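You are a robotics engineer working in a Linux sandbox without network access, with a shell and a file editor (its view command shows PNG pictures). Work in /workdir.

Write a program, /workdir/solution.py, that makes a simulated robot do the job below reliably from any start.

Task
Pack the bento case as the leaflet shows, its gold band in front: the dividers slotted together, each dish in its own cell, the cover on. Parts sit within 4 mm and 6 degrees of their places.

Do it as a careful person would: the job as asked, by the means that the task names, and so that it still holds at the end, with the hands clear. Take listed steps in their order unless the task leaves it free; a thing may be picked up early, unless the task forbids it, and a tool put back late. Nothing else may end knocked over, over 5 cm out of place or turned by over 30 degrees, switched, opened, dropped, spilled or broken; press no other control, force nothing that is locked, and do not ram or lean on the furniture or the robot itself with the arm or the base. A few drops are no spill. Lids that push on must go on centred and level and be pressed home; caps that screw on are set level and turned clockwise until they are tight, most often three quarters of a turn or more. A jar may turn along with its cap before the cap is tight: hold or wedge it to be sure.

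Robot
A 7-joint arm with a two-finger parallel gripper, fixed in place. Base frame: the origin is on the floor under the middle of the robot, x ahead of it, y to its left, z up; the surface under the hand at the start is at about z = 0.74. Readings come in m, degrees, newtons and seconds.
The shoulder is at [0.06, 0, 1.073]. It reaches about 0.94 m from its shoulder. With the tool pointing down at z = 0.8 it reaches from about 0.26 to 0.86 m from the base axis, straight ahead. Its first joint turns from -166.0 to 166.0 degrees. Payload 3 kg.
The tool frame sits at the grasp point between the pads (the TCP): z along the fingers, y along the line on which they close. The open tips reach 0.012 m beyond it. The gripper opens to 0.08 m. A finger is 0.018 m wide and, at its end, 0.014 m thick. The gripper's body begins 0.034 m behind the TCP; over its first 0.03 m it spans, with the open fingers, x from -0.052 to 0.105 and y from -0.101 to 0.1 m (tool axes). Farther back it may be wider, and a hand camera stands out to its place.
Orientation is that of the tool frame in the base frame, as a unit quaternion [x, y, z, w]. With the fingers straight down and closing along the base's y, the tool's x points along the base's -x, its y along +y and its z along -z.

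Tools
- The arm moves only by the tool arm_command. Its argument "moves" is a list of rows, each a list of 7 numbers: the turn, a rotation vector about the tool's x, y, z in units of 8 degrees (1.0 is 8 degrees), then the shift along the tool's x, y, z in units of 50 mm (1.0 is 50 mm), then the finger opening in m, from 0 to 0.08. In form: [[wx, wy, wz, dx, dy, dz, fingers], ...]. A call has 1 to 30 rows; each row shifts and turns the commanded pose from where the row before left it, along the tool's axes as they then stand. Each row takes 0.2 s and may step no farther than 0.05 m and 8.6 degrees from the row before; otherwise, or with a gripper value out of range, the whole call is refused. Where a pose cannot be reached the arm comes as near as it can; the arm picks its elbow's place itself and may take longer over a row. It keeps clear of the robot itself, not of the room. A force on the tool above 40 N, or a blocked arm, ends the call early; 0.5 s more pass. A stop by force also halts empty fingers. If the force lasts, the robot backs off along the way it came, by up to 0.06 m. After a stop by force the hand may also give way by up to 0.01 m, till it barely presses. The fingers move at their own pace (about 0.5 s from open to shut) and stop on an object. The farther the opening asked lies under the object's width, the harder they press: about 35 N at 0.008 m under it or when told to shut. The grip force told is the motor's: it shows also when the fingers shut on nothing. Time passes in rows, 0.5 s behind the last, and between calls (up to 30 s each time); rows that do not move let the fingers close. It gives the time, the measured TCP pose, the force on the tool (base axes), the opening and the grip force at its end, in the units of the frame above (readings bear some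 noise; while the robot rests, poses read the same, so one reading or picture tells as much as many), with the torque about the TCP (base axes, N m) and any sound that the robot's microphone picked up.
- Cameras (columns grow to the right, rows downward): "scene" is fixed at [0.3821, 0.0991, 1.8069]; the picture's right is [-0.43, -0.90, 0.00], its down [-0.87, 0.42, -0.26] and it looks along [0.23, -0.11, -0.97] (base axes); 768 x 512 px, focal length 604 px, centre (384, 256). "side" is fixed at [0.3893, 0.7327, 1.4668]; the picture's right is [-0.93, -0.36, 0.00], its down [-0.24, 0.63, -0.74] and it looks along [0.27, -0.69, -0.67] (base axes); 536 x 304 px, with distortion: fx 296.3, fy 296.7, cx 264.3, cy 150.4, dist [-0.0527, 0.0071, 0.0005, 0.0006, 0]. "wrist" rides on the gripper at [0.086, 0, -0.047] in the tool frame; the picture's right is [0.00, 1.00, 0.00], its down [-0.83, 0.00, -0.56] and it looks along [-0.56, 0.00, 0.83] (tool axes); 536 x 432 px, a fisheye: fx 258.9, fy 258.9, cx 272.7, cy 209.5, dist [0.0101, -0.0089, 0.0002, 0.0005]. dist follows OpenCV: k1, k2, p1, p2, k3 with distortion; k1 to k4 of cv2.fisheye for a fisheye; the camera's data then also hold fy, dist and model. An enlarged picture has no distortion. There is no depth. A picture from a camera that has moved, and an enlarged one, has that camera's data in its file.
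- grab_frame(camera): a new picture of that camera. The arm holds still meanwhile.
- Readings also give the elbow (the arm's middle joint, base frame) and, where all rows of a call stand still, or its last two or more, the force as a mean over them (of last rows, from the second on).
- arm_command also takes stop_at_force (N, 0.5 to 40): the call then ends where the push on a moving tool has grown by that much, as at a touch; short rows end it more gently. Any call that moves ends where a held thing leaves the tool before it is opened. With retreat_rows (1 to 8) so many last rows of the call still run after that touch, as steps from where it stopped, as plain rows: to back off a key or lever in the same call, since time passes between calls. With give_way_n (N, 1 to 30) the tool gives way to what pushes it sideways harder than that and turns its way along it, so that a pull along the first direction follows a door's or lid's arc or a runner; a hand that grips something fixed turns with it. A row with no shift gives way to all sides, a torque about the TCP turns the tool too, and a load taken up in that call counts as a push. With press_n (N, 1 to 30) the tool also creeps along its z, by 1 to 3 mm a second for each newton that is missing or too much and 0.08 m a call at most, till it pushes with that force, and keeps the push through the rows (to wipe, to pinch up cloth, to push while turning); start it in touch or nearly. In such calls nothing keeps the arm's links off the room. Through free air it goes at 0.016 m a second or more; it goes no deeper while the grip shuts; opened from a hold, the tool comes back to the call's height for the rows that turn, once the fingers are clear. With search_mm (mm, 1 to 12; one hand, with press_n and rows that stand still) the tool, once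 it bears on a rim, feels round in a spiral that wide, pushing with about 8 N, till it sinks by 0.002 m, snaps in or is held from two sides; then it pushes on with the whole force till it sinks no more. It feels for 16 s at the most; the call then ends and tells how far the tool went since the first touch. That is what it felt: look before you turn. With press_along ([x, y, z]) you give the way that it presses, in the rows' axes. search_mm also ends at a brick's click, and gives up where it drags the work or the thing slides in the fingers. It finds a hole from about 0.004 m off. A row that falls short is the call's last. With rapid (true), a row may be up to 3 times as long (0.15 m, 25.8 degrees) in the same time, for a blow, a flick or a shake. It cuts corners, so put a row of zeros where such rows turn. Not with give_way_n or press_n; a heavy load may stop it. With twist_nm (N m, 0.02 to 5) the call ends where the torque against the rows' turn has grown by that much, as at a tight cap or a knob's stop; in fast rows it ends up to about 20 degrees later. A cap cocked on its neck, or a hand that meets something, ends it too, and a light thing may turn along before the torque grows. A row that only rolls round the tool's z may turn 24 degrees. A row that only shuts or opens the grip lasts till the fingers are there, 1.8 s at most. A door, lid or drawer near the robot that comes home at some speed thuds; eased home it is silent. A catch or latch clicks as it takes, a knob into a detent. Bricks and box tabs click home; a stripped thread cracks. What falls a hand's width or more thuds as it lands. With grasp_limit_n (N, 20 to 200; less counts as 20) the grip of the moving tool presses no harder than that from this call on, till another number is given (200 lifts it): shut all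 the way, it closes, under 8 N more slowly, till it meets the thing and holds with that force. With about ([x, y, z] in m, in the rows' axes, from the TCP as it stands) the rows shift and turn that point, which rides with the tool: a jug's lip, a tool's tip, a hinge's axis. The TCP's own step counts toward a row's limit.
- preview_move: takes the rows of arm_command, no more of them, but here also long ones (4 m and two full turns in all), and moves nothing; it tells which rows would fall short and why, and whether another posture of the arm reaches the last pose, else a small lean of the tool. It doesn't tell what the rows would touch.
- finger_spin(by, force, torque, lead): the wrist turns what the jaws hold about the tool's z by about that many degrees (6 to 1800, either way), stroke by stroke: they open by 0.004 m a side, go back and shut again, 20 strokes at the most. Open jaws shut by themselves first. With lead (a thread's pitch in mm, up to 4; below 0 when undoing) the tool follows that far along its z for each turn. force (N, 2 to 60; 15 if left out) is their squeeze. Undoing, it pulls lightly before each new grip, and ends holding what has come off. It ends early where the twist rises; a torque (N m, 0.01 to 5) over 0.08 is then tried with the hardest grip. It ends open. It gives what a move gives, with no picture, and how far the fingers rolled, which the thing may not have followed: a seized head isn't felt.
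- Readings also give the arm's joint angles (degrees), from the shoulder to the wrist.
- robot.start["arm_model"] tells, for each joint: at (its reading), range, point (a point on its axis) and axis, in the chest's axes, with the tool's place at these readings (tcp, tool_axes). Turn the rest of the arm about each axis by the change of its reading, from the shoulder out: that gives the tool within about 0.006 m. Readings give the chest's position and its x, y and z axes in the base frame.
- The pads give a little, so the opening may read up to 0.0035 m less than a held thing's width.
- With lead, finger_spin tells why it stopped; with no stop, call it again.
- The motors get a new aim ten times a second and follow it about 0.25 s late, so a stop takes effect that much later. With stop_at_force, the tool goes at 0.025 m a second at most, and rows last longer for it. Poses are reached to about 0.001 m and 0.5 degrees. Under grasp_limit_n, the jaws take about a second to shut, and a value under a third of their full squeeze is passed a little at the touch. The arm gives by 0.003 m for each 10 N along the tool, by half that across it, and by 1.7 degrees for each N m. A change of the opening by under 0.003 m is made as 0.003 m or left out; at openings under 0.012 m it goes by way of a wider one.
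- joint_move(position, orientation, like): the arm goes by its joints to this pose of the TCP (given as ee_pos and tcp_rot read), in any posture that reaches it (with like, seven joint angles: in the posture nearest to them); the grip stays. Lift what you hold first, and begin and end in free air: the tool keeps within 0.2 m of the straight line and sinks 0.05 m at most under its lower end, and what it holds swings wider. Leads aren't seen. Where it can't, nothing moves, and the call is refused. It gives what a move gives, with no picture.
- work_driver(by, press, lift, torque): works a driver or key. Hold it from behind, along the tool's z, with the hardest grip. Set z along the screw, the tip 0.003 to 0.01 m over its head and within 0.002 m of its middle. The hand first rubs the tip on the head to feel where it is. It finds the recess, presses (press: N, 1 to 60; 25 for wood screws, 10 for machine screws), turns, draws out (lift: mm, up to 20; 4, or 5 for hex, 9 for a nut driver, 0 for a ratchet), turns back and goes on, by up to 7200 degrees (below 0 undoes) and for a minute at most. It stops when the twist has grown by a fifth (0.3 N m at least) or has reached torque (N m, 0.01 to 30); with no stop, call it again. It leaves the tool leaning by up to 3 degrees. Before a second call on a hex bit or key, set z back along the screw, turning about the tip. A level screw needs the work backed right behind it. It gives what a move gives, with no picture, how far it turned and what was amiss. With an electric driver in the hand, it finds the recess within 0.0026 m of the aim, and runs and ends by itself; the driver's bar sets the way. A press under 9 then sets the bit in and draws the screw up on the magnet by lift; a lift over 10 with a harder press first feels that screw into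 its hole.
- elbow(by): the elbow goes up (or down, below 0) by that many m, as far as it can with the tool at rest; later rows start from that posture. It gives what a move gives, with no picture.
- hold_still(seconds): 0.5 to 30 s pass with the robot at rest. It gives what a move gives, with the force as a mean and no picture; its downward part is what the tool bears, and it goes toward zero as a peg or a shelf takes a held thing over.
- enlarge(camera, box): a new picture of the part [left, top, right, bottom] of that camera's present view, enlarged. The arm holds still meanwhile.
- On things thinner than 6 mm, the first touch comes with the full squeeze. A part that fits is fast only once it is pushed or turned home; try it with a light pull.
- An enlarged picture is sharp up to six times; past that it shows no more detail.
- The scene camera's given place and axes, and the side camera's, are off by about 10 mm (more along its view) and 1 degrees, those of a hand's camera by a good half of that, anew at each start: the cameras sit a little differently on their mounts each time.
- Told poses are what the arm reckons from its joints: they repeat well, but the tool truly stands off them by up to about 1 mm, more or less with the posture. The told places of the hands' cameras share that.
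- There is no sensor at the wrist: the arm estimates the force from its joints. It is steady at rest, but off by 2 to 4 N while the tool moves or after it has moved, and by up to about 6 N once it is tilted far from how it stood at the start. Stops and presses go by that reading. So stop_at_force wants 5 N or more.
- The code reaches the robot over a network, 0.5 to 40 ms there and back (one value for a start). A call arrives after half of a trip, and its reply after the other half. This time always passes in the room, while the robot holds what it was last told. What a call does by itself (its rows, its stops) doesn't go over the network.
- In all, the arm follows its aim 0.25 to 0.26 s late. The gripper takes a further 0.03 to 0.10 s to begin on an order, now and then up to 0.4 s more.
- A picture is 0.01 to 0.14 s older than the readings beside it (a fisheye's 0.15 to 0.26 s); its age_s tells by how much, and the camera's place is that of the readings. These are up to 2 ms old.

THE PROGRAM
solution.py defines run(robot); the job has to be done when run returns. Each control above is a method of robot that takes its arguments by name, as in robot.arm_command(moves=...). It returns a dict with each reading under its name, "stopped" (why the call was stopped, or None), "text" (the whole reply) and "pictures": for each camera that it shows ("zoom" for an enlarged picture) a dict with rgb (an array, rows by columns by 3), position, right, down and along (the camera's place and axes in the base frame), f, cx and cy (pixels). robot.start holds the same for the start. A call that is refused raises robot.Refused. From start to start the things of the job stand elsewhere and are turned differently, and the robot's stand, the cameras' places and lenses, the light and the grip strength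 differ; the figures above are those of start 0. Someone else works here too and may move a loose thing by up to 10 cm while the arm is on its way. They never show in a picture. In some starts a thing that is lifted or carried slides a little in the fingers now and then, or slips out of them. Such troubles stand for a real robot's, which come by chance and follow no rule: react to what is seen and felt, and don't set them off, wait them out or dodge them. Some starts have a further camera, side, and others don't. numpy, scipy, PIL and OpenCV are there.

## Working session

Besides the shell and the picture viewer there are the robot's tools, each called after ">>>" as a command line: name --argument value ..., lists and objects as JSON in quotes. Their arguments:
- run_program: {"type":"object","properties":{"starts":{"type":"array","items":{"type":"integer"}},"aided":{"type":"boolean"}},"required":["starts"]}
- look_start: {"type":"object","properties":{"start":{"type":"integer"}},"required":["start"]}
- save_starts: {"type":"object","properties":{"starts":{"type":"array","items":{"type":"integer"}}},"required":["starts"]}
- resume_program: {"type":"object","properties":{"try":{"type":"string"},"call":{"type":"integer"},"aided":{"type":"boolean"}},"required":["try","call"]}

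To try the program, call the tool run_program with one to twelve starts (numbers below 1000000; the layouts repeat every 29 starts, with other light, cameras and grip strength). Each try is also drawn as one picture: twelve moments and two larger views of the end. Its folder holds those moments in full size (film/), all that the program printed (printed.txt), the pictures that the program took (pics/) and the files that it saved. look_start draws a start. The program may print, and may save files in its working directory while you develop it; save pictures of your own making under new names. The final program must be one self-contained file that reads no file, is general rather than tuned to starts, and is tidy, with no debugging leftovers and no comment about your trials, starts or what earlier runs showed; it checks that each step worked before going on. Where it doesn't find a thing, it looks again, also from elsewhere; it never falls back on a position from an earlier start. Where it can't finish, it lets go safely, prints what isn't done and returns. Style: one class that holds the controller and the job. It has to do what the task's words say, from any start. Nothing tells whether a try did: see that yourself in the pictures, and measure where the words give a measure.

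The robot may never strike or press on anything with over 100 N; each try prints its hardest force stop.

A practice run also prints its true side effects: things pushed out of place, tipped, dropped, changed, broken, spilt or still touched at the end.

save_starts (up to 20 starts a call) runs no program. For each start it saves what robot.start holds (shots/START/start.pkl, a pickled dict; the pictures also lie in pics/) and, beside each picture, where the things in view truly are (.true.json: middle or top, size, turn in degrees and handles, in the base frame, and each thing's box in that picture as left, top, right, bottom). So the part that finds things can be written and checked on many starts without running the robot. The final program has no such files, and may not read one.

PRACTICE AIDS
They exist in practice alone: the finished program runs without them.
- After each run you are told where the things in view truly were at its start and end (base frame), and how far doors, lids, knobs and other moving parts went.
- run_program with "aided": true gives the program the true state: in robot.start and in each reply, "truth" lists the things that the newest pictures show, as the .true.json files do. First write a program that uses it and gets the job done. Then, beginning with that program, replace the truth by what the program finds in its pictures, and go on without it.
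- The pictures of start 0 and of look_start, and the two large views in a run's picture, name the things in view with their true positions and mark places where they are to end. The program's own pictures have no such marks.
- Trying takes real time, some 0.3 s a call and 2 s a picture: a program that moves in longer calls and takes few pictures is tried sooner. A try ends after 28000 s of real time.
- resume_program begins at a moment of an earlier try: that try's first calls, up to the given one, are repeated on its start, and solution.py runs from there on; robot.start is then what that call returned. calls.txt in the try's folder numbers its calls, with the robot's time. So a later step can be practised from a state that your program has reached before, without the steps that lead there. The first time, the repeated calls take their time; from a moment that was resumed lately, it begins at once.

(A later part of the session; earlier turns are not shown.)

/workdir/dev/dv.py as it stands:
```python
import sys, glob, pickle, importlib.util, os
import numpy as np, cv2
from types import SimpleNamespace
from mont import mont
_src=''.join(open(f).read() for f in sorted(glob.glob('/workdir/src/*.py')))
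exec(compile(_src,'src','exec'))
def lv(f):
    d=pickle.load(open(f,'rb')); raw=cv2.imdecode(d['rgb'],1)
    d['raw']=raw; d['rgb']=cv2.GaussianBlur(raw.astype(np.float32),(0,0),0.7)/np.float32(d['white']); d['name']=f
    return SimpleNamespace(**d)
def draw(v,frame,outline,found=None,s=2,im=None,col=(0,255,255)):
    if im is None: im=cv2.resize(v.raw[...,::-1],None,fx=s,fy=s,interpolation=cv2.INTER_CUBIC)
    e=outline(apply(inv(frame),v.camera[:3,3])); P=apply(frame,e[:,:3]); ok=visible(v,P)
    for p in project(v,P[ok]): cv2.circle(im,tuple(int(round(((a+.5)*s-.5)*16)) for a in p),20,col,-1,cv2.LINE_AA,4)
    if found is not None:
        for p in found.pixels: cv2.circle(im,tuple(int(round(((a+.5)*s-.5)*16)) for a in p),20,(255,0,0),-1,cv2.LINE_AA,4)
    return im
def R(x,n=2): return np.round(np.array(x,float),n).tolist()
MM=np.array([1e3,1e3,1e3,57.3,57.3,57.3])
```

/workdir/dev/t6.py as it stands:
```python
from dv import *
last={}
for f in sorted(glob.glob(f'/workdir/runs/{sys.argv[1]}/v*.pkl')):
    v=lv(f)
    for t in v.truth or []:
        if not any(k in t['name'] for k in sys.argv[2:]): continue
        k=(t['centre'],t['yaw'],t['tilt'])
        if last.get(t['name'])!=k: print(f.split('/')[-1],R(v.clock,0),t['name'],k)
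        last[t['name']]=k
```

```bash
cd /workdir; python dev/sm.py 028; grep -e took -e SYNC runs/028_start16/log.txt | cut -c1-120
```

```text
== 028_start1 ['Done: the bento case is packed.'] t 514
  proud [1.7, -0.2, 16.8, -0.1, -0.0] seated [(0.91, -1.9), (0.78, -0.0), (0.85, 0.8), (0.85, -0.8)]
  packed [0.6, 1.4, 0.7, 1.5, 1.0, 1.0, 1.2, 0.8, 1.0] grips 10 sync 3 cover [[0.0, 0.2233]] [0.51, 0.49, 0.46]
     [154] level -2.64
  true dishes 9 max 2.2 yaw [] div z [4.0, 4.0, 4.0, 4.0] cover [[-0.0, 0.0, 33.0, -1.0, 0.0]]
== 028_start16 ['Done: the bento case is packed.'] t 590
  proud [-0.0, 2.2, 0.1, 0.2] seated [(0.91, -1.6), (0.91, 0.3), (0.88, 0.2), (0.77, -1.4)]
  packed [1.0, 0.9, 0.5, 0.1, 0.5, 0.5, 0.2, 0.2, 0.1] grips 9 sync 5 cover [[0.0, 3.66]] [0.47, 0.55, 0.47]
     [71] MISSED 0.0 17.6
  true dishes 9 max 1.4 yaw [] div z [4.0, 4.0, 4.0, 4.0] cover [[-1.0, -0.0, 33.0, 0.0, 0.0]]
== 028_start2 ['Done: the bento case is packed.'] t 482
  proud [0.0, -0.0, 0.2, 0.0] seated [(0.91, -1.4), (0.91, -0.0), (0.9, -0.2), (0.91, -2.2)]
  packed [1.3, 0.8, 1.6, 0.8, 0.9, 1.0, 1.5, 0.7, 0.7] grips 10 sync 1 cover [[0.0, 3.6]] [0.42, 0.51, 0.59]
  true dishes 9 max 2.2 yaw [] div z [4.0, 4.0, 4.0, 4.0] cover [[1.0, 1.0, 33.0, 0.0, 0.0]]
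== 028_start3 ['Done: the bento case is packed.'] t 481
  proud [0.0, -0.3, -0.5, 0.1] seated [(0.91, -1.7), (0.91, -0.6), (0.77, 0.2), (0.82, -2.1)]
  packed [1.5, 0.4, 0.8, 0.6, 0.2, 0.3, 0.2, 0.1, 0.4] grips 10 sync 4 cover [[0.0, 0.8504]] [0.55, 0.57, 0.51]
  true dishes 9 max 1.4 yaw [] div z [4.0, 4.0, 4.0, 4.0] cover [[-0.0, 0.0, 33.0, 0.0, 0.0]]
[64] SYNC [-1.2, -12.4, 0.8, 147.7, -0.1, 63.8, 0.0]
[111] SYNC [-0.3, -12.2, -0.3, 147.5, 0.0, 64.2, 0.0]
[148] SYNC [5.5, 3.9, -6.9, 128.7, 0.4, 66.8, -0.5]
[246] SYNC [-15.4, 14.3, 12.5, 130.2, -4.9, 35.8, -85.2]
[341] took [1.44, -0.47, -0.24, 0.13, -0.3, -0.17] [-15.5, 27.4, -7.2, 131.8, 8.8, 20.9, 11.2]
[356] SYNC [-1.5, 18.1, -0.6, 123.8, 0.2, 38.1, 44.9]
[368] took [0.0813, 0.1225, -0.237, -0.042, -0.1066, -0.2953] [-23.7, 31.3, -6.6, 124.0, 7.9, 25.2, 5.9]
[391] took [-0.1752, -0.7698, -0.337, -0.042, -0.1066, 0.0666] [-16.4, 34.3, -4.0, 117.7, 4.5, 28.1, 18.5]
[415] took [0.0136, -0.4025, 0.3632, -0.1062, 0.043, -0.0518] [-29.4, 36.2, -7.6, 114.2, 8.9, 30.2, -2.1]
[440] took [-0.2632, -0.3918, 0.763, -0.1692, 0.1923, -0.2522] [-20.9, 38.3, -6.4, 109.8, 7.5, 32.4, 9.0]
[463] took [-0.6161, -0.7445, 0.8631, 0.1067, -0.042, -0.1885] [-12.9, 42.8, -5.6, 101.1, 6.3, 36.2, 20.2]
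[486] took [-0.21, -0.11, 1.16, -0.06, 0.15, -0.08] [-25.2, 43.9, -8.7, 99.4, 10.1, 37.7, 1.2]
[511] took [-0.02, -0.99, 1.26, 0.11, -0.04, -0.15] [-18.5, 47.2, -6.7, 92.8, 7.6, 40.4, 12.9]
[535] took [-0.2304, -0.6961, 0.963, -0.1704, 0.1913, -0.2147] [-23.5, 53.6, -8.3, 80.5, 9.3, 46.7, 7.0]
```

```bash
cd /workdir/dev; python t6.py 028_start16 case | head -12; sed -n 1,24p ../runs/028_start16/log.txt | cut -c1-140; python t6.py 028_start1 case
```

```text
v001_cal.pkl 0.0 bento case ([0.622, -0.019, 0.756], 86.0, 0)
v009_turn.pkl 44.0 bento case ([0.524, -0.011, 0.756], 86.0, 0)
v010_turn.pkl 61.0 bento case ([0.423, -0.003, 0.756], 85.0, 0)
v011_turn.pkl 78.0 bento case ([0.361, 0.073, 0.756], 80.0, 0)
v015_turn.pkl 108.0 bento case ([0.422, -0.002, 0.756], -16.0, 0)
v016_turn.pkl 128.0 bento case ([0.421, -0.003, 0.756], -94.0, 0)
v017_turn.pkl 145.0 bento case ([0.521, -0.011, 0.756], -94.0, 0)
v018_turn.pkl 166.0 bento case ([0.622, -0.02, 0.756], -94.0, 0)
v023_green.pkl 205.0 bento case ([0.624, -0.02, 0.756], -94.0, 0)
v029_green.pkl 248.0 bento case ([0.626, -0.02, 0.756], -94.0, 0)
v035_pale.pkl 288.0 bento case ([0.626, -0.021, 0.756], -94.0, 0)
v041_pale.pkl 328.0 bento case ([0.626, -0.022, 0.756], -94.0, 0)
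[0] rough case 0.9998 [0.6192, -0.0304, 0.772]
[28] calibrated 0.8565 [-1.53, -0.17, 0.59, -0.41, 0.17, 0.32] [0.622, -0.0184, 0.7717] 85.61
[34] grasp 8.1 22.9
[44] sight case 1.0 [0.34, -2.0, 0.2, -4.43]
[51] grasp 7.8 22.8
[61] sight case 0.9961 [0.86, 0.16, 0.23, -7.43]
[64] SYNC [-1.2, -12.4, 0.8, 147.7, -0.1, 63.8, 0.0]
[71] MISSED 0.0 17.6
[78] sight case 0.0078 [-2.62, 0.02, -0.24, -4.69]
[86] sight case 0.8828 [-0.16, -0.34, 0.22, 22.3]
[88] sight case 0.8906 [-0.0016, -0.0575, 0.3175, -0.0562]
[94] grasp 8.1 23.1
[108] sight case 0.9727 [-1.13, 1.39, 0.49, -4.13]
[111] SYNC [-0.3, -12.2, -0.3, 147.5, 0.0, 64.2, 0.0]
[117] grasp 8.1 23.1
[128] sight case 0.9258 [-1.13, -1.76, 0.44, 1.3]
[135] grasp 8.1 23.1
[145] sight case 0.9922 [-0.41, -1.33, 0.57, -7.15]
[148] SYNC [5.5, 3.9, -6.9, 128.7, 0.4, 66.8, -0.5]
[155] grasp 8.1 22.9
[166] sight case 0.9883 [0.27, 0.44, 0.23, -4.49]
[175] divider [0.6143, 0.3676, 0.7727] -10.0 0.0
[180] grasp 3.2 23.5
[186] sight case 0.8867 [-0.0855, -0.0753, -0.3215, 0.8426]
v001_cal.pkl 0.0 bento case ([0.537, 0.46, 0.756], -45.0, 0)
v013_green.pkl 70.0 bento case ([0.54, 0.461, 0.756], -45.0, 0)
v019_green.pkl 112.0 bento case ([0.542, 0.462, 0.756], -45.0, 0)
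v025_pale.pkl 159.0 bento case ([0.543, 0.461, 0.756], -45.0, 0)
v026_pale.pkl 174.0 bento case ([0.545, 0.46, 0.756], -45.0, 0)
v032_pale.pkl 216.0 bento case ([0.547, 0.458, 0.756], -45.0, 0)
```

>>> run_program --starts '[104,105,106,107,108,109,110,111,112,113]' --aided true

```text
start 104: the program ran to its end; ended at 497 s after 349 calls; force stops 0; side effects: none; picture: runs/029_start104/film.png
truly, at the start (base frame, m): bento case middle [0.538, 0.445, 0.756], turned -46.0 degrees; long green divider middle [0.256, 0.755, 0.761], turned 37.0 degrees; short pale divider middle [0.223, 0.797, 0.761], turned 37.0 degrees; long green divider middle [0.273, 0.733, 0.761], turned 37.0 degrees; short pale divider middle [0.24, 0.776, 0.761], turned 37.0 degrees; clear cover middle [0.354, 0.627, 0.79], turned -53.0 degrees; blue omelette dish middle [0.787, 0.194, 0.764], turned -52.0 degrees; yellow black bean dish middle [0.748, 0.362, 0.764], turned -52.0 degrees; green radish dish middle [0.68, 0.21, 0.764], turned -52.0 degrees; teal carrot dish middle [0.845, 0.24, 0.764], turned -52.0 degrees; purple knotweed dish middle [0.632, 0.271, 0.764], turned -52.0 degrees; white pork dish middle [0.797, 0.301, 0.764], turned -52.0 degrees; pink soy bean dish middle [0.729, 0.148, 0.764], turned -52.0 degrees; brown rice dish middle [0.69, 0.317, 0.764], turned -52.0 degrees; orange plum dish middle [0.738, 0.255, 0.764], turned -52.0 degrees; square steel tray middle [0.738, 0.255, 0.75], turned -52.0 degrees
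truly, at the end (base frame, m): bento case middle [0.543, 0.444, 0.756], turned -46.0 degrees; long green divider middle [0.523, 0.424, 0.76], turned 134.0 degrees; short pale divider middle [0.565, 0.422, 0.76], turned 44.0 degrees; long green divider middle [0.563, 0.464, 0.76], turned 134.0 degrees; short pale divider middle [0.522, 0.466, 0.76], turned 44.0 degrees; clear cover middle [0.543, 0.444, 0.789], turned -46.0 degrees; blue omelette dish middle [0.541, 0.526, 0.77], turned -47.0 degrees; yellow black bean dish middle [0.585, 0.483, 0.77], turned -45.0 degrees; green radish dish middle [0.627, 0.438, 0.77], turned -45.0 degrees; teal carrot dish middle [0.502, 0.487, 0.77], turned -44.0 degrees; purple knotweed dish middle [0.543, 0.443, 0.77], turned -45.0 degrees; white pork dish middle [0.586, 0.399, 0.77], turned -47.0 degrees; pink soy bean dish middle [0.461, 0.447, 0.77], turned -46.0 degrees; brown rice dish middle [0.504, 0.403, 0.77], turned -45.0 degrees; orange plum dish middle [0.546, 0.36, 0.77], turned -46.0 degrees; bento leaflet middle [0.724, 0.684, 0.873], turned -39.0 degrees
Done: the bento case is packed.

start 105: the program ran to its end; ended at 472 s after 326 calls; force stops 0; side effects: none; picture: runs/029_start105/film.png
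truly, at the start (base frame, m): bento case middle [0.631, -0.014, 0.756], turned -92.0 degrees; long green divider middle [0.697, 0.401, 0.761], turned -8.0 degrees; short pale divider middle [0.705, 0.455, 0.761], turned -8.0 degrees; long green divider middle [0.693, 0.374, 0.761], turned -8.0 degrees; short pale divider middle [0.701, 0.428, 0.761], turned -8.0 degrees; clear cover middle [0.674, 0.242, 0.79], turned -98.0 degrees; blue omelette dish middle [0.663, -0.373, 0.764], turned -95.0 degrees; yellow black bean dish middle [0.749, -0.224, 0.764], turned -95.0 degrees; green radish dish middle [0.595, -0.289, 0.764], turned -95.0 degrees; teal carrot dish middle [0.736, -0.379, 0.764], turned -95.0 degrees; purple knotweed dish middle [0.602, -0.211, 0.764], turned -95.0 degrees; white pork dish middle [0.743, -0.301, 0.764], turned -95.0 degrees; pink soy bean dish middle [0.589, -0.367, 0.764], turned -95.0 degrees; brown rice dish middle [0.676, -0.217, 0.764], turned -95.0 degrees; orange plum dish middle [0.669, -0.295, 0.764], turned -95.0 degrees; square steel tray middle [0.669, -0.295, 0.75], turned -95.0 degrees
truly, at the end (base frame, m): bento case middle [0.634, -0.013, 0.756], turned -92.0 degrees; long green divider middle [0.607, -0.012, 0.76], turned 88.0 degrees; short pale divider middle [0.633, -0.043, 0.76], turned -2.0 degrees; long green divider middle [0.663, -0.014, 0.76], turned 88.0 degrees; short pale divider middle [0.636, 0.018, 0.76], turned -2.0 degrees; clear cover middle [0.634, -0.014, 0.789], turned -93.0 degrees; blue omelette dish middle [0.694, 0.045, 0.77], turned -92.0 degrees; yellow black bean dish middle [0.691, -0.016, 0.77], turned -62.0 degrees; green radish dish middle [0.688, -0.078, 0.77], turned -91.0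 degrees; teal carrot dish middle [0.637, 0.047, 0.77], turned -92.0 degrees; purple knotweed dish middle [0.635, -0.014, 0.77], turned -92.0 degrees; white pork dish middle [0.632, -0.074, 0.77], turned -93.0 degrees; pink soy bean dish middle [0.582, 0.049, 0.77], turned -92.0 degrees; brown rice dish middle [0.579, -0.011, 0.77], turned -92.0 degrees; orange plum dish middle [0.576, -0.072, 0.77], turned -92.0 degrees; bento leaflet middle [0.942, -0.028, 0.873], turned -90.0 degrees
Done: the bento case is packed.

start 106: the program ran to its end; ended at 456 s after 319 calls; force stops 0; side effects: none; picture: runs/029_start106/film.png
truly, at the start (base frame, m): bento case middle [0.655, -0.055, 0.756], turned -90.0 degrees; long green divider middle [0.648, 0.353, 0.761], turned 9.0 degrees; short pale divider middle [0.639, 0.406, 0.761], turned 9.0 degrees; long green divider middle [0.653, 0.327, 0.761], turned 9.0 degrees; short pale divider middle [0.644, 0.38, 0.761], turned 9.0 degrees; clear cover middle [0.675, 0.194, 0.79], turned -81.0 degrees; blue omelette dish middle [0.666, -0.409, 0.764], turned -99.0 degrees; yellow black bean dish middle [0.763, -0.267, 0.764], turned -99.0 degrees; green radish dish middle [0.605, -0.321, 0.764], turned -99.0 degrees; teal carrot dish middle [0.739, -0.421, 0.764], turned -99.0 degrees; purple knotweed dish middle [0.617, -0.244, 0.764], turned -99.0 degrees; white pork dish middle [0.751, -0.344, 0.764], turned -99.0 degrees; pink soy bean dish middle [0.593, -0.398, 0.764], turned -99.0 degrees; brown rice dish middle [0.69, -0.255, 0.764], turned -99.0 degrees; orange plum dish middle [0.678, -0.332, 0.764], turned -99.0 degrees; square steel tray middle [0.678, -0.332, 0.75], turned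 -99.0 degrees
truly, at the end (base frame, m): bento case middle [0.658, -0.058, 0.756], turned -90.0 degrees; long green divider middle [0.63, -0.058, 0.76], turned 90.0 degrees; short pale divider middle [0.658, -0.027, 0.76], turned 0.0 degrees; long green divider middle [0.687, -0.058, 0.76], turned 90.0 degrees; short pale divider middle [0.659, -0.088, 0.76], turned 0.0 degrees; clear cover middle [0.659, -0.057, 0.789], turned -91.0 degrees; blue omelette dish middle [0.715, 0.003, 0.77], turned -91.0 degrees; yellow black bean dish middle [0.715, -0.058, 0.77], turned -89.0 degrees; green radish dish middle [0.714, -0.12, 0.77], turned -89.0 degrees; teal carrot dish middle [0.658, 0.003, 0.77], turned -90.0 degrees; purple knotweed dish middle [0.658, -0.058, 0.77], turned -90.0 degrees; white pork dish middle [0.658, -0.118, 0.77], turned -91.0 degrees; pink soy bean dish middle [0.602, 0.004, 0.77], turned -90.0 degrees; brown rice dish middle [0.603, -0.058, 0.77], turned -89.0 degrees; orange plum dish middle [0.602, -0.12, 0.77], turned -90.0 degrees; bento leaflet middle [0.935, -0.055, 0.873], turned -90.0 degrees
Done: the bento case is packed.

start 107: the program ran to its end; ended at 478 s after 331 calls; force stops 0; side effects: none; picture: runs/029_start107/film.png
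truly, at the start (base frame, m): bento case middle [0.64, -0.118, 0.756], turned -95.0 degrees; long green divider middle [0.695, 0.304, 0.761], turned -4.0 degrees; short pale divider middle [0.699, 0.358, 0.761], turned -4.0 degrees; long green divider middle [0.693, 0.277, 0.761], turned -4.0 degrees; short pale divider middle [0.697, 0.331, 0.761], turned -4.0 degrees; clear cover middle [0.666, 0.153, 0.79], turned 83.0 degrees; blue omelette dish middle [0.662, -0.465, 0.764], turned -90.0 degrees; yellow black bean dish middle [0.736, -0.309, 0.764], turned -90.0 degrees; green radish dish middle [0.588, -0.387, 0.764], turned -90.0 degrees; teal carrot dish middle [0.736, -0.465, 0.764], turned -90.0 degrees; purple knotweed dish middle [0.588, -0.309, 0.764], turned -90.0 degrees; white pork dish middle [0.736, -0.387, 0.764], turned -90.0 degrees; pink soy bean dish middle [0.588, -0.465, 0.764], turned -90.0 degrees; brown rice dish middle [0.662, -0.309, 0.764], turned -90.0 degrees; orange plum dish middle [0.662, -0.387, 0.764], turned -90.0 degrees; divider board middle [0.688, 0.208, 0.749], turned -94.0 degrees
truly, at the end (base frame, m): bento case middle [0.643, -0.12, 0.756], turned -95.0 degrees; long green divider middle [0.616, -0.117, 0.76], turned 85.0 degrees; short pale divider middle [0.642, -0.15, 0.76], turned -5.0 degrees; long green divider middle [0.672, -0.122, 0.76], turned 85.0 degrees; short pale divider middle [0.647, -0.089, 0.76], turned -5.0 degrees; clear cover middle [0.644, -0.119, 0.789], turned 85.0 degrees; blue omelette dish middle [0.705, -0.064, 0.77], turned -96.0 degrees; yellow black bean dish middle [0.7, -0.125, 0.77], turned -94.0 degrees; green radish dish middle [0.695, -0.185, 0.77], turned -94.0 degrees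; teal carrot dish middle [0.648, -0.058, 0.77], turned -93.0 degrees; purple knotweed dish middle [0.645, -0.12, 0.77], turned -94.0 degrees; white pork dish middle [0.639, -0.181, 0.77], turned -95.0 degrees; pink soy bean dish middle [0.593, -0.053, 0.77], turned -96.0 degrees; brown rice dish middle [0.587, -0.115, 0.77], turned -94.0 degrees; orange plum dish middle [0.583, -0.176, 0.77], turned -95.0 degrees; bento leaflet middle [0.938, -0.072, 0.873], turned -88.0 degrees
Done: the bento case is packed.

start 108: the program ran to its end; ended at 567 s after 396 calls; force stops 0; side effects: none; picture: runs/029_start108/film.png
truly, at the start (base frame, m): bento case middle [0.594, -0.114, 0.756], turned -95.0 degrees; long green divider middle [0.652, 0.297, 0.761], turned -7.0 degrees; short pale divider middle [0.658, 0.35, 0.761], turned -7.0 degrees; long green divider middle [0.649, 0.27, 0.761], turned -7.0 degrees; short pale divider middle [0.655, 0.324, 0.761], turned -7.0 degrees; clear cover middle [0.634, 0.137, 0.79], turned -97.0 degrees; blue omelette dish middle [0.617, -0.464, 0.764], turned -88.0 degrees; yellow black bean dish middle [0.686, -0.305, 0.764], turned -88.0 degrees; green radish dish middle [0.541, -0.388, 0.764], turned -88.0 degrees; teal carrot dish middle [0.691, -0.461, 0.764], turned -88.0 degrees; purple knotweed dish middle [0.538, -0.31, 0.764], turned -88.0 degrees; white pork dish middle [0.689, -0.383, 0.764], turned -88.0 degrees; pink soy bean dish middle [0.543, -0.466, 0.764], turned -88.0 degrees; brown rice dish middle [0.612, -0.308, 0.764], turned -88.0 degrees; orange plum dish middle [0.615, -0.386, 0.764], turned -88.0 degrees; square steel tray middle [0.615, -0.386, 0.75], turned -88.0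 degrees
truly, at the end (base frame, m): bento case middle [0.595, -0.117, 0.756], turned -95.0 degrees; long green divider middle [0.567, -0.114, 0.76], turned 85.0 degrees; short pale divider middle [0.593, -0.147, 0.76], turned -5.0 degrees; long green divider middle [0.624, -0.119, 0.76], turned 85.0 degrees; short pale divider middle [0.599, -0.086, 0.76], turned -5.0 degrees; clear cover middle [0.595, -0.118, 0.789], turned -95.0 degrees; blue omelette dish middle [0.657, -0.062, 0.77], turned -96.0 degrees; yellow black bean dish middle [0.651, -0.123, 0.77], turned -95.0 degrees; green radish dish middle [0.646, -0.184, 0.77], turned -95.0 degrees; teal carrot dish middle [0.601, -0.057, 0.77], turned -95.0 degrees; purple knotweed dish middle [0.596, -0.118, 0.77], turned -95.0 degrees; white pork dish middle [0.59, -0.179, 0.77], turned -94.0 degrees; pink soy bean dish middle [0.544, -0.052, 0.77], turned -96.0 degrees; brown rice dish middle [0.54, -0.114, 0.77], turned -95.0 degrees; orange plum dish middle [0.534, -0.174, 0.77], turned -96.0 degrees; bento leaflet middle [0.891, -0.107, 0.873], turned -88.0 degrees
Done: the bento case is packed.

start 109: the program ran to its end; ended at 478 s after 332 calls; force stops 0; side effects: none; picture: runs/029_start109/film.png
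truly, at the start (base frame, m): bento case middle [0.633, -0.008, 0.756], turned -83.0 degrees; long green divider middle [0.651, 0.404, 0.761], turned -2.0 degrees; short pale divider middle [0.653, 0.458, 0.761], turned -2.0 degrees; long green divider middle [0.65, 0.377, 0.761], turned -2.0 degrees; short pale divider middle [0.652, 0.431, 0.761], turned -2.0 degrees; clear cover middle [0.645, 0.243, 0.79], turned -92.0 degrees; blue omelette dish middle [0.627, -0.365, 0.764], turned -91.0 degrees; yellow black bean dish middle [0.704, -0.211, 0.764], turned -91.0 degrees; green radish dish middle [0.554, -0.285, 0.764], turned -91.0 degrees; teal carrot dish middle [0.701, -0.367, 0.764], turned -91.0 degrees; purple knotweed dish middle [0.556, -0.207, 0.764], turned -91.0 degrees; white pork dish middle [0.702, -0.289, 0.764], turned -91.0 degrees; pink soy bean dish middle [0.553, -0.363, 0.764], turned -91.0 degrees; brown rice dish middle [0.63, -0.209, 0.764], turned -91.0 degrees; orange plum dish middle [0.628, -0.287, 0.764], turned -91.0 degrees; square steel tray middle [0.628, -0.287, 0.75], turned -91.0 degrees
truly, at the end (base frame, m): bento case middle [0.637, -0.011, 0.756], turned -83.0 degrees; long green divider middle [0.609, -0.014, 0.76], turned 97.0 degrees; short pale divider middle [0.641, -0.041, 0.76], turned 7.0 degrees; long green divider middle [0.665, -0.007, 0.76], turned 97.0 degrees; short pale divider middle [0.633, 0.02, 0.76], turned 7.0 degrees; clear cover middle [0.637, -0.011, 0.789], turned -83.0 degrees; blue omelette dish middle [0.687, 0.057, 0.77], turned -83.0 degrees; yellow black bean dish middle [0.694, -0.004, 0.77], turned -83.0 degrees; green radish dish middle [0.7, -0.065, 0.77], turned -82.0 degrees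; teal carrot dish middle [0.63, 0.049, 0.77], turned -82.0 degrees; purple knotweed dish middle [0.637, -0.012, 0.77], turned -82.0 degrees; white pork dish middle [0.645, -0.072, 0.77], turned -82.0 degrees; pink soy bean dish middle [0.574, 0.042, 0.77], turned -84.0 degrees; brown rice dish middle [0.581, -0.019, 0.77], turned -82.0 degrees; orange plum dish middle [0.59, -0.078, 0.77], turned -82.0 degrees; bento leaflet middle [0.887, 0.015, 0.873], turned -89.0 degrees
Done: the bento case is packed.

start 110: the program ran to its end; ended at 492 s after 345 calls; force stops 0; side effects: none; picture: runs/029_start110/film.png
truly, at the start (base frame, m): bento case middle [0.496, 0.472, 0.756], turned -43.0 degrees; long green divider middle [0.22, 0.786, 0.761], turned 38.0 degrees; short pale divider middle [0.187, 0.828, 0.761], turned 38.0 degrees; long green divider middle [0.237, 0.765, 0.761], turned 38.0 degrees; short pale divider middle [0.203, 0.807, 0.761], turned 38.0 degrees; clear cover middle [0.312, 0.651, 0.79], turned -150.0 degrees; blue omelette dish middle [0.762, 0.234, 0.764], turned -43.0 degrees; yellow black bean dish middle [0.697, 0.394, 0.764], turned -43.0 degrees; green radish dish middle [0.654, 0.233, 0.764], turned -43.0 degrees; teal carrot dish middle [0.812, 0.288, 0.764], turned -43.0 degrees; purple knotweed dish middle [0.597, 0.286, 0.764], turned -43.0 degrees; white pork dish middle [0.755, 0.341, 0.764], turned -43.0 degrees; pink soy bean dish middle [0.711, 0.18, 0.764], turned -43.0 degrees; brown rice dish middle [0.647, 0.34, 0.764], turned -43.0 degrees; orange plum dish middle [0.704, 0.287, 0.764], turned -43.0 degrees; square steel tray middle [0.704, 0.287, 0.75], turned -43.0 degrees
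truly, at the end (base frame, m): bento case middle [0.5, 0.474, 0.756], turned -43.0 degrees; long green divider middle [0.481, 0.453, 0.76], turned 137.0 degrees; short pale divider middle [0.522, 0.453, 0.76], turned 47.0 degrees; long green divider middle [0.519, 0.494, 0.76], turned 137.0 degrees; short pale divider middle [0.478, 0.495, 0.76], turned 47.0 degrees; clear cover middle [0.499, 0.473, 0.789], turned 137.0 degrees; blue omelette dish middle [0.494, 0.555, 0.77], turned -43.0 degrees; yellow black bean dish middle [0.539, 0.514, 0.77], turned -43.0 degrees; green radish dish middle [0.585, 0.473, 0.77], turned -43.0 degrees; teal carrot dish middle [0.456, 0.514, 0.77], turned -43.0 degrees; purple knotweed dish middle [0.5, 0.473, 0.77], turned -44.0 degrees; white pork dish middle [0.546, 0.431, 0.77], turned -43.0 degrees; pink soy bean dish middle [0.418, 0.473, 0.77], turned -43.0 degrees; brown rice dish middle [0.463, 0.432, 0.77], turned -43.0 degrees; orange plum dish middle [0.508, 0.39, 0.77], turned -43.0 degrees; bento leaflet middle [0.725, 0.665, 0.873], turned -39.0 degrees
Done: the bento case is packed.

start 111: the program ran to its end; ended at 459 s after 318 calls; force stops 0; side effects: none; picture: runs/029_start111/film.png
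truly, at the start (base frame, m): bento case middle [0.666, -0.069, 0.756], turned -89.0 degrees; long green divider middle [0.689, 0.35, 0.761], turned 1.0 degrees; short pale divider middle [0.688, 0.404, 0.761], turned 1.0 degrees; long green divider middle [0.689, 0.323, 0.761], turned 1.0 degrees; short pale divider middle [0.689, 0.377, 0.761], turned 1.0 degrees; clear cover middle [0.691, 0.189, 0.79], turned -89.0 degrees; blue omelette dish middle [0.675, -0.408, 0.764], turned -90.0 degrees; yellow black bean dish middle [0.749, -0.252, 0.764], turned -90.0 degrees; green radish dish middle [0.601, -0.33, 0.764], turned -90.0 degrees; teal carrot dish middle [0.749, -0.408, 0.764], turned -90.0 degrees; purple knotweed dish middle [0.601, -0.252, 0.764], turned -90.0 degrees; white pork dish middle [0.749, -0.33, 0.764], turned -90.0 degrees; pink soy bean dish middle [0.601, -0.408, 0.764], turned -90.0 degrees; brown rice dish middle [0.675, -0.252, 0.764], turned -90.0 degrees; orange plum dish middle [0.675, -0.33, 0.764], turned -90.0 degrees
truly, at the end (base frame, m): bento case middle [0.666, -0.069, 0.756], turned -89.0 degrees; long green divider middle [0.638, -0.07, 0.76], turned 91.0 degrees; short pale divider middle [0.667, -0.1, 0.76], turned 1.0 degrees; long green divider middle [0.695, -0.069, 0.76], turned 91.0 degrees; short pale divider middle [0.666, -0.038, 0.76], turned 1.0 degrees; clear cover middle [0.666, -0.069, 0.789], turned -89.0 degrees; blue omelette dish middle [0.723, -0.008, 0.77], turned -89.0 degrees; yellow black bean dish middle [0.724, -0.069, 0.77], turned -88.0 degrees; green radish dish middle [0.723, -0.13, 0.77], turned -89.0 degrees; teal carrot dish middle [0.665, -0.008, 0.77], turned -89.0 degrees;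 purple knotweed dish middle [0.666, -0.07, 0.77], turned -89.0 degrees; white pork dish middle [0.668, -0.132, 0.77], turned -90.0 degrees; pink soy bean dish middle [0.61, -0.01, 0.77], turned -89.0 degrees; brown rice dish middle [0.61, -0.071, 0.77], turned -89.0 degrees; orange plum dish middle [0.611, -0.132, 0.77], turned -90.0 degrees; bento leaflet middle [0.941, -0.062, 0.873], turned -90.0 degrees
Done: the bento case is packed.

start 112: the program ran to its end; ended at 542 s after 382 calls; force stops 0; side effects: none; picture: runs/029_start112/film.png
truly, at the start (base frame, m): bento case middle [0.561, 0.401, 0.756], turned -39.0 degrees; long green divider middle [0.302, 0.717, 0.761], turned 45.0 degrees; short pale divider middle [0.264, 0.755, 0.761], turned 45.0 degrees; long green divider middle [0.321, 0.697, 0.761], turned 45.0 degrees; short pale divider middle [0.283, 0.736, 0.761], turned 45.0 degrees; clear cover middle [0.416, 0.603, 0.79], turned -45.0 degrees; blue omelette dish middle [0.83, 0.18, 0.764], turned -45.0 degrees; yellow black bean dish middle [0.773, 0.343, 0.764], turned -45.0 degrees; green radish dish middle [0.722, 0.183, 0.764], turned -45.0 degrees; teal carrot dish middle [0.882, 0.232, 0.764], turned -45.0 degrees; purple knotweed dish middle [0.667, 0.239, 0.764], turned -45.0 degrees; white pork dish middle [0.828, 0.287, 0.764], turned -45.0 degrees; pink soy bean dish middle [0.777, 0.128, 0.764], turned -45.0 degrees; brown rice dish middle [0.72, 0.291, 0.764], turned -45.0 degrees; orange plum dish middle [0.781, 0.216, 0.764], turned 132.0 degrees
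truly, at the end (base frame, m): bento case middle [0.57, 0.399, 0.756], turned -39.0 degrees; long green divider middle [0.552, 0.377, 0.76], turned 141.0 degrees; short pale divider middle [0.594, 0.38, 0.76], turned 51.0 degrees; long green divider middle [0.588, 0.421, 0.76], turned 141.0 degrees; short pale divider middle [0.546, 0.419, 0.76], turned 51.0 degrees; clear cover middle [0.416, 0.602, 0.79], turned -45.0 degrees; blue omelette dish middle [0.559, 0.48, 0.77], turned -39.0 degrees; yellow black bean dish middle [0.608, 0.443, 0.77], turned -39.0 degrees; green radish dish middle [0.654, 0.403, 0.77], turned -38.0 degrees; teal carrot dish middle [0.776, 0.233, 0.764], turned -45.0 degrees; purple knotweed dish middle [0.572, 0.398, 0.77], turned -39.0 degrees; white pork dish middle [0.618, 0.359, 0.77], turned -38.0 degrees; pink soy bean dish middle [0.487, 0.393, 0.77], turned -39.0 degrees; brown rice dish middle [0.536, 0.354, 0.77], turned -39.0 degrees; orange plum dish middle [0.584, 0.316, 0.77], turned -38.0 degrees; bento leaflet middle [0.756, 0.597, 0.873], turned -46.0 degrees
Not done: the dishes, the cover (the teal carrot dish does not get into its cell).

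start 113: the program ran to its end; ended at 182 s after 117 calls; force stops 0; side effects: none; picture: runs/029_start113/film.png
truly, at the start (base frame, m): bento case middle [0.652, -0.045, 0.756], turned -90.0 degrees; long green divider middle [0.683, 0.352, 0.761], turned -1.0 degrees; short pale divider middle [0.684, 0.406, 0.761], turned -1.0 degrees; long green divider middle [0.683, 0.325, 0.761], turned -1.0 degrees; short pale divider middle [0.684, 0.379, 0.761], turned -1.0 degrees; clear cover middle [0.68, 0.191, 0.79], turned -91.0 degrees; blue omelette dish middle [0.675, -0.408, 0.764], turned -90.0 degrees; yellow black bean dish middle [0.749, -0.252, 0.764], turned -90.0 degrees; green radish dish middle [0.601, -0.33, 0.764], turned -90.0 degrees; teal carrot dish middle [0.749, -0.408, 0.764], turned -90.0 degrees; purple knotweed dish middle [0.601, -0.252, 0.764], turned -90.0 degrees; white pork dish middle [0.749, -0.33, 0.764], turned -90.0 degrees; pink soy bean dish middle [0.601, -0.408, 0.764], turned -90.0 degrees; brown rice dish middle [0.675, -0.252, 0.764], turned -90.0 degrees; orange plum dish middle [0.675, -0.33, 0.764], turned -90.0 degrees; divider board middle [0.681, 0.256, 0.749], turned -91.0 degrees
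truly, at the end (base frame, m): bento case middle [0.656, -0.046, 0.756], turned -90.0 degrees; long green divider middle [0.627, -0.046, 0.76], turned 90.0 degrees; short pale divider middle [0.684, 0.406, 0.761], turned -1.0 degrees; long green divider middle [0.683, -0.046, 0.76], turned 90.0 degrees; short pale divider middle [0.684, 0.379, 0.761], turned -1.0 degrees; clear cover middle [0.68, 0.191, 0.79], turned -91.0 degrees; blue omelette dish middle [0.675, -0.408, 0.764], turned -90.0 degrees; yellow black bean dish middle [0.749, -0.252, 0.764], turned -90.0 degrees; green radish dish middle [0.601, -0.33, 0.764], turned -90.0 degrees; teal carrot dish middle [0.749, -0.408, 0.764], turned -90.0 degrees; purple knotweed dish middle [0.601, -0.252, 0.764], turned -90.0 degrees; white pork dish middle [0.749, -0.33, 0.764], turned -90.0 degrees; pink soy bean dish middle [0.601, -0.408, 0.764], turned -90.0 degrees; brown rice dish middle [0.675, -0.252, 0.764], turned -90.0 degrees; orange plum dish middle [0.675, -0.33, 0.764], turned -90.0 degrees; bento leaflet middle [0.944, -0.046, 0.873], turned -87.0 degrees
Not done: the dividers, the dishes, the cover (no pale divider could be taken).
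```

```bash
cd /workdir; python dev/sm.py 029
```

```text
== 029_start104 ['Done: the bento case is packed.'] t 494
  proud [0.1, 0.0, 0.1, -0.3] seated [(0.91, -2.1), (0.91, -0.4), (0.86, -0.4), (0.86, -1.7)]
  packed [1.2, 1.7, 1.4, 1.4, 1.1, 1.4, 2.1, 1.2, 1.3] grips 11 sync 4 cover [[0.0, 2.22]] [0.53, 0.52, 0.53]
        ~ 411.8 [0.8425, 0.2389, 0.8934] [0.1, -0.4, 0.6] 0.0559 0.1 ['out of reach, approached as far as the arm can: row 7 (row 7: the arm ']
        ~ 412.7 [0.8405, 0.2376, 0.891] [-0.2, -1.5, 0.8] 0.0559 0.1 ['out of reach, approached as far as the arm can: row 2 (row 2: the arm ']
        ~ 413.6 [0.8398, 0.238, 0.8884] [-0.3, 0.1, -0.1] 0.0559 0.0 ['out of reach, approached as far as the arm can: row 2 (row 2: the arm ']
        ~ 421.1 [0.8379, 0.2364, 0.89] [0.8, -0.5, 0.7] 0.0559 0.1 ['out of reach, approached as far as the arm can: row 2 (row 2: the arm ']
        ~ 422.1 [0.8353, 0.2371, 0.8854] [1.8, -1.2, 0.5] 0.0559 0.0 ['out of reach, approached as far as the arm can: row 2 (row 2: the arm ']
        ~ 423.0 [0.8333, 0.2359, 0.8806] [1.4, -1.1, 0.0] 0.0559 0.1 ['out of reach, approached as far as the arm can: row 2 (row 2: the arm ']
        ~ 430.8 [0.8317, 0.2357, 0.8903] [1.6, -0.9, 0.8] 0.0559 0.1 ['out of reach, approached as far as the arm can: row 3 (row 3: the arm ']
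  true dishes 9 max 2.2 yaw [] div z [4.0, 4.0, 4.0, 4.0] cover [[-0.0, 0.0, 33.0, 0.0, 0.0]]
== 029_start105 ['Done: the bento case is packed.'] t 470
  proud [-0.4, -0.0, 13.4, -0.2, 0.1] seated [(0.91, -1.1), (0.91, 0.5), (0.89, 0.3), (0.84, -1.1)]
  packed [0.8, 1.2, 1.2, 0.8, 0.6, 0.8, 0.9, 0.5, 1.0] grips 9 sync 1 cover [[0.0, 4.64]] [0.53, 0.57, 0.52]
     [148] level 0.734
  true dishes 9 max 2.2 yaw [30.0] div z [4.0, 4.0, 4.0, 4.0] cover [[1.0, 0.0, 33.0, -1.0, 0.0]]
== 029_start106 ['Done: the bento case is packed.'] t 453
  proud [-0.1, -0.2, -0.3, -0.3] seated [(0.83, -1.8), (0.91, -0.0), (0.77, -0.2), (0.88, -1.0)]
  packed [0.9, 0.4, 1.2, 0.5, 0.4, 0.2, 0.7, 1.1, 0.3] grips 9 sync 3 cover [[0.0, 1.95]] [0.45, 0.57, 0.54]
  true dishes 9 max 1.0 yaw [] div z [4.0, 4.0, 4.0, 4.0] cover [[-1.0, 1.0, 33.0, -1.0, 0.0]]
== 029_start107 ['Done: the bento case is packed.'] t 475
  proud [2.6, -0.2, 1.3, -0.4] seated [(0.91, -1.5), (0.99, 0.1), (0.89, 0.4), (0.86, -1.5)]
  packed [1.1, 0.6, 0.7, 0.8, 0.4, 0.7, 0.6, 0.8, 0.7] grips 10 sync 2 cover [[0.0, 6.0]] [0.51, 0.59, 0.58]
     [203] MISSED 0.0 24.0
  true dishes 9 max 2.0 yaw [] div z [4.0, 4.0, 4.0, 4.0] cover [[-1.0, 1.0, 33.0, -180.0, 0.0]]
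== 029_start108 ['Done: the bento case is packed.'] t 564
  proud [-0.1, 0.0, 0.1, -0.2] seated [(0.91, -1.5), (0.85, -0.1), (0.89, 0.2), (0.78, -1.2)]
  packed [0.7, 0.9, 1.9, 1.4, 0.9, 1.1, 1.4, 0.7, 1.3] grips 14 sync 7 cover [[0.0, 2.54]] [0.5, 0.6, 0.58]
     [211] SLIPPED [0.5397, -0.3053, 0.8889]
     [318] MISSED 0.0 14.2
  true dishes 9 max 2.2 yaw [] div z [4.0, 4.0, 4.0, 4.0] cover [[1.0, 0.0, 33.0, 0.0, 0.0]]
== 029_start109 ['Done: the bento case is packed.'] t 476
  proud [0.1, -0.0, -0.1, -0.3] seated [(0.91, -0.9), (0.81, 0.9), (0.85, 0.4), (0.86, -1.2)]
  packed [1.2, 0.9, 1.1, 0.3, 0.9, 1.0, 0.4, 0.3, 0.8] grips 10 sync 3 cover [[0.0, 0.7696]] [0.48, 0.55, 0.5]
     [304] MISSED 0.0 28.5
  true dishes 9 max 2.2 yaw [] div z [4.0, 4.0, 4.0, 4.0] cover [[0.0, 0.0, 33.0, 0.0, 0.0]]
== 029_start110 ['Done: the bento case is packed.'] t 489
  proud [-0.3, -0.1, -0.1, -0.2] seated [(0.91, 0.2), (0.85, 1.1), (0.83, 0.8), (0.86, -0.9)]
  packed [1.0, 1.2, 0.9, 0.7, 1.1, 1.5, 1.3, 0.7, 0.7] grips 9 sync 1 cover [[0.0, 5.11]] [0.45, 0.5, 0.47]
  true dishes 9 max 2.2 yaw [] div z [4.0, 4.0, 4.0, 4.0] cover [[-0.0, -1.0, 33.0, -180.0, 0.0]]
== 029_start111 ['Done: the bento case is packed.'] t 457
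  proud [-0.1, 0.2, 0.3, 0.6] seated [(0.91, -1.4), (0.97, -0.0), (0.86, 0.4), (0.83, -1.4)]
  packed [0.9, 1.3, 1.6, 0.5, 0.5, 1.2, 0.9, 1.4, 0.4] grips 9 sync 2 cover [[0.0, 1.05]] [0.47, 0.55, 0.6]
  true dishes 9 max 2.2 yaw [] div z [4.0, 4.0, 4.0, 4.0] cover [[-0.0, 0.0, 33.0, 0.0, 0.0]]
== 029_start112 ['Not done: the dishes, the cover (the teal carrot dish does not get into its cell).'] t 529
  proud [-0.4, 0.4, -0.2, 0.1] seated [(0.91, -1.7), (0.83, -0.0), (0.79, -0.1), (0.87, -1.4)]
  packed [2.0, 2.3, 1.8, 1.9, 1.6, 2.1, 1.8, 1.6] grips 19 sync 1 cover [] []
  true dishes 9 max 325.0 yaw [-6.0] div z [4.0, 4.0, 4.0, 4.0] cover [[-247.0, 61.0, 34.0, -6.0, 0.0]]
== 029_start113 ['Not done: the dividers, the dishes, the cover (no pale divider could be taken).'] t 170
  proud [0.3, -0.2] seated [(0.91, -1.3), (0.91, -0.1)]
  true dishes 9 max 433.1 yaw [] div z [4.0, 5.0, 4.0, 5.0] cover [[-237.0, 24.0, 34.0, -1.0, 0.0]]
```

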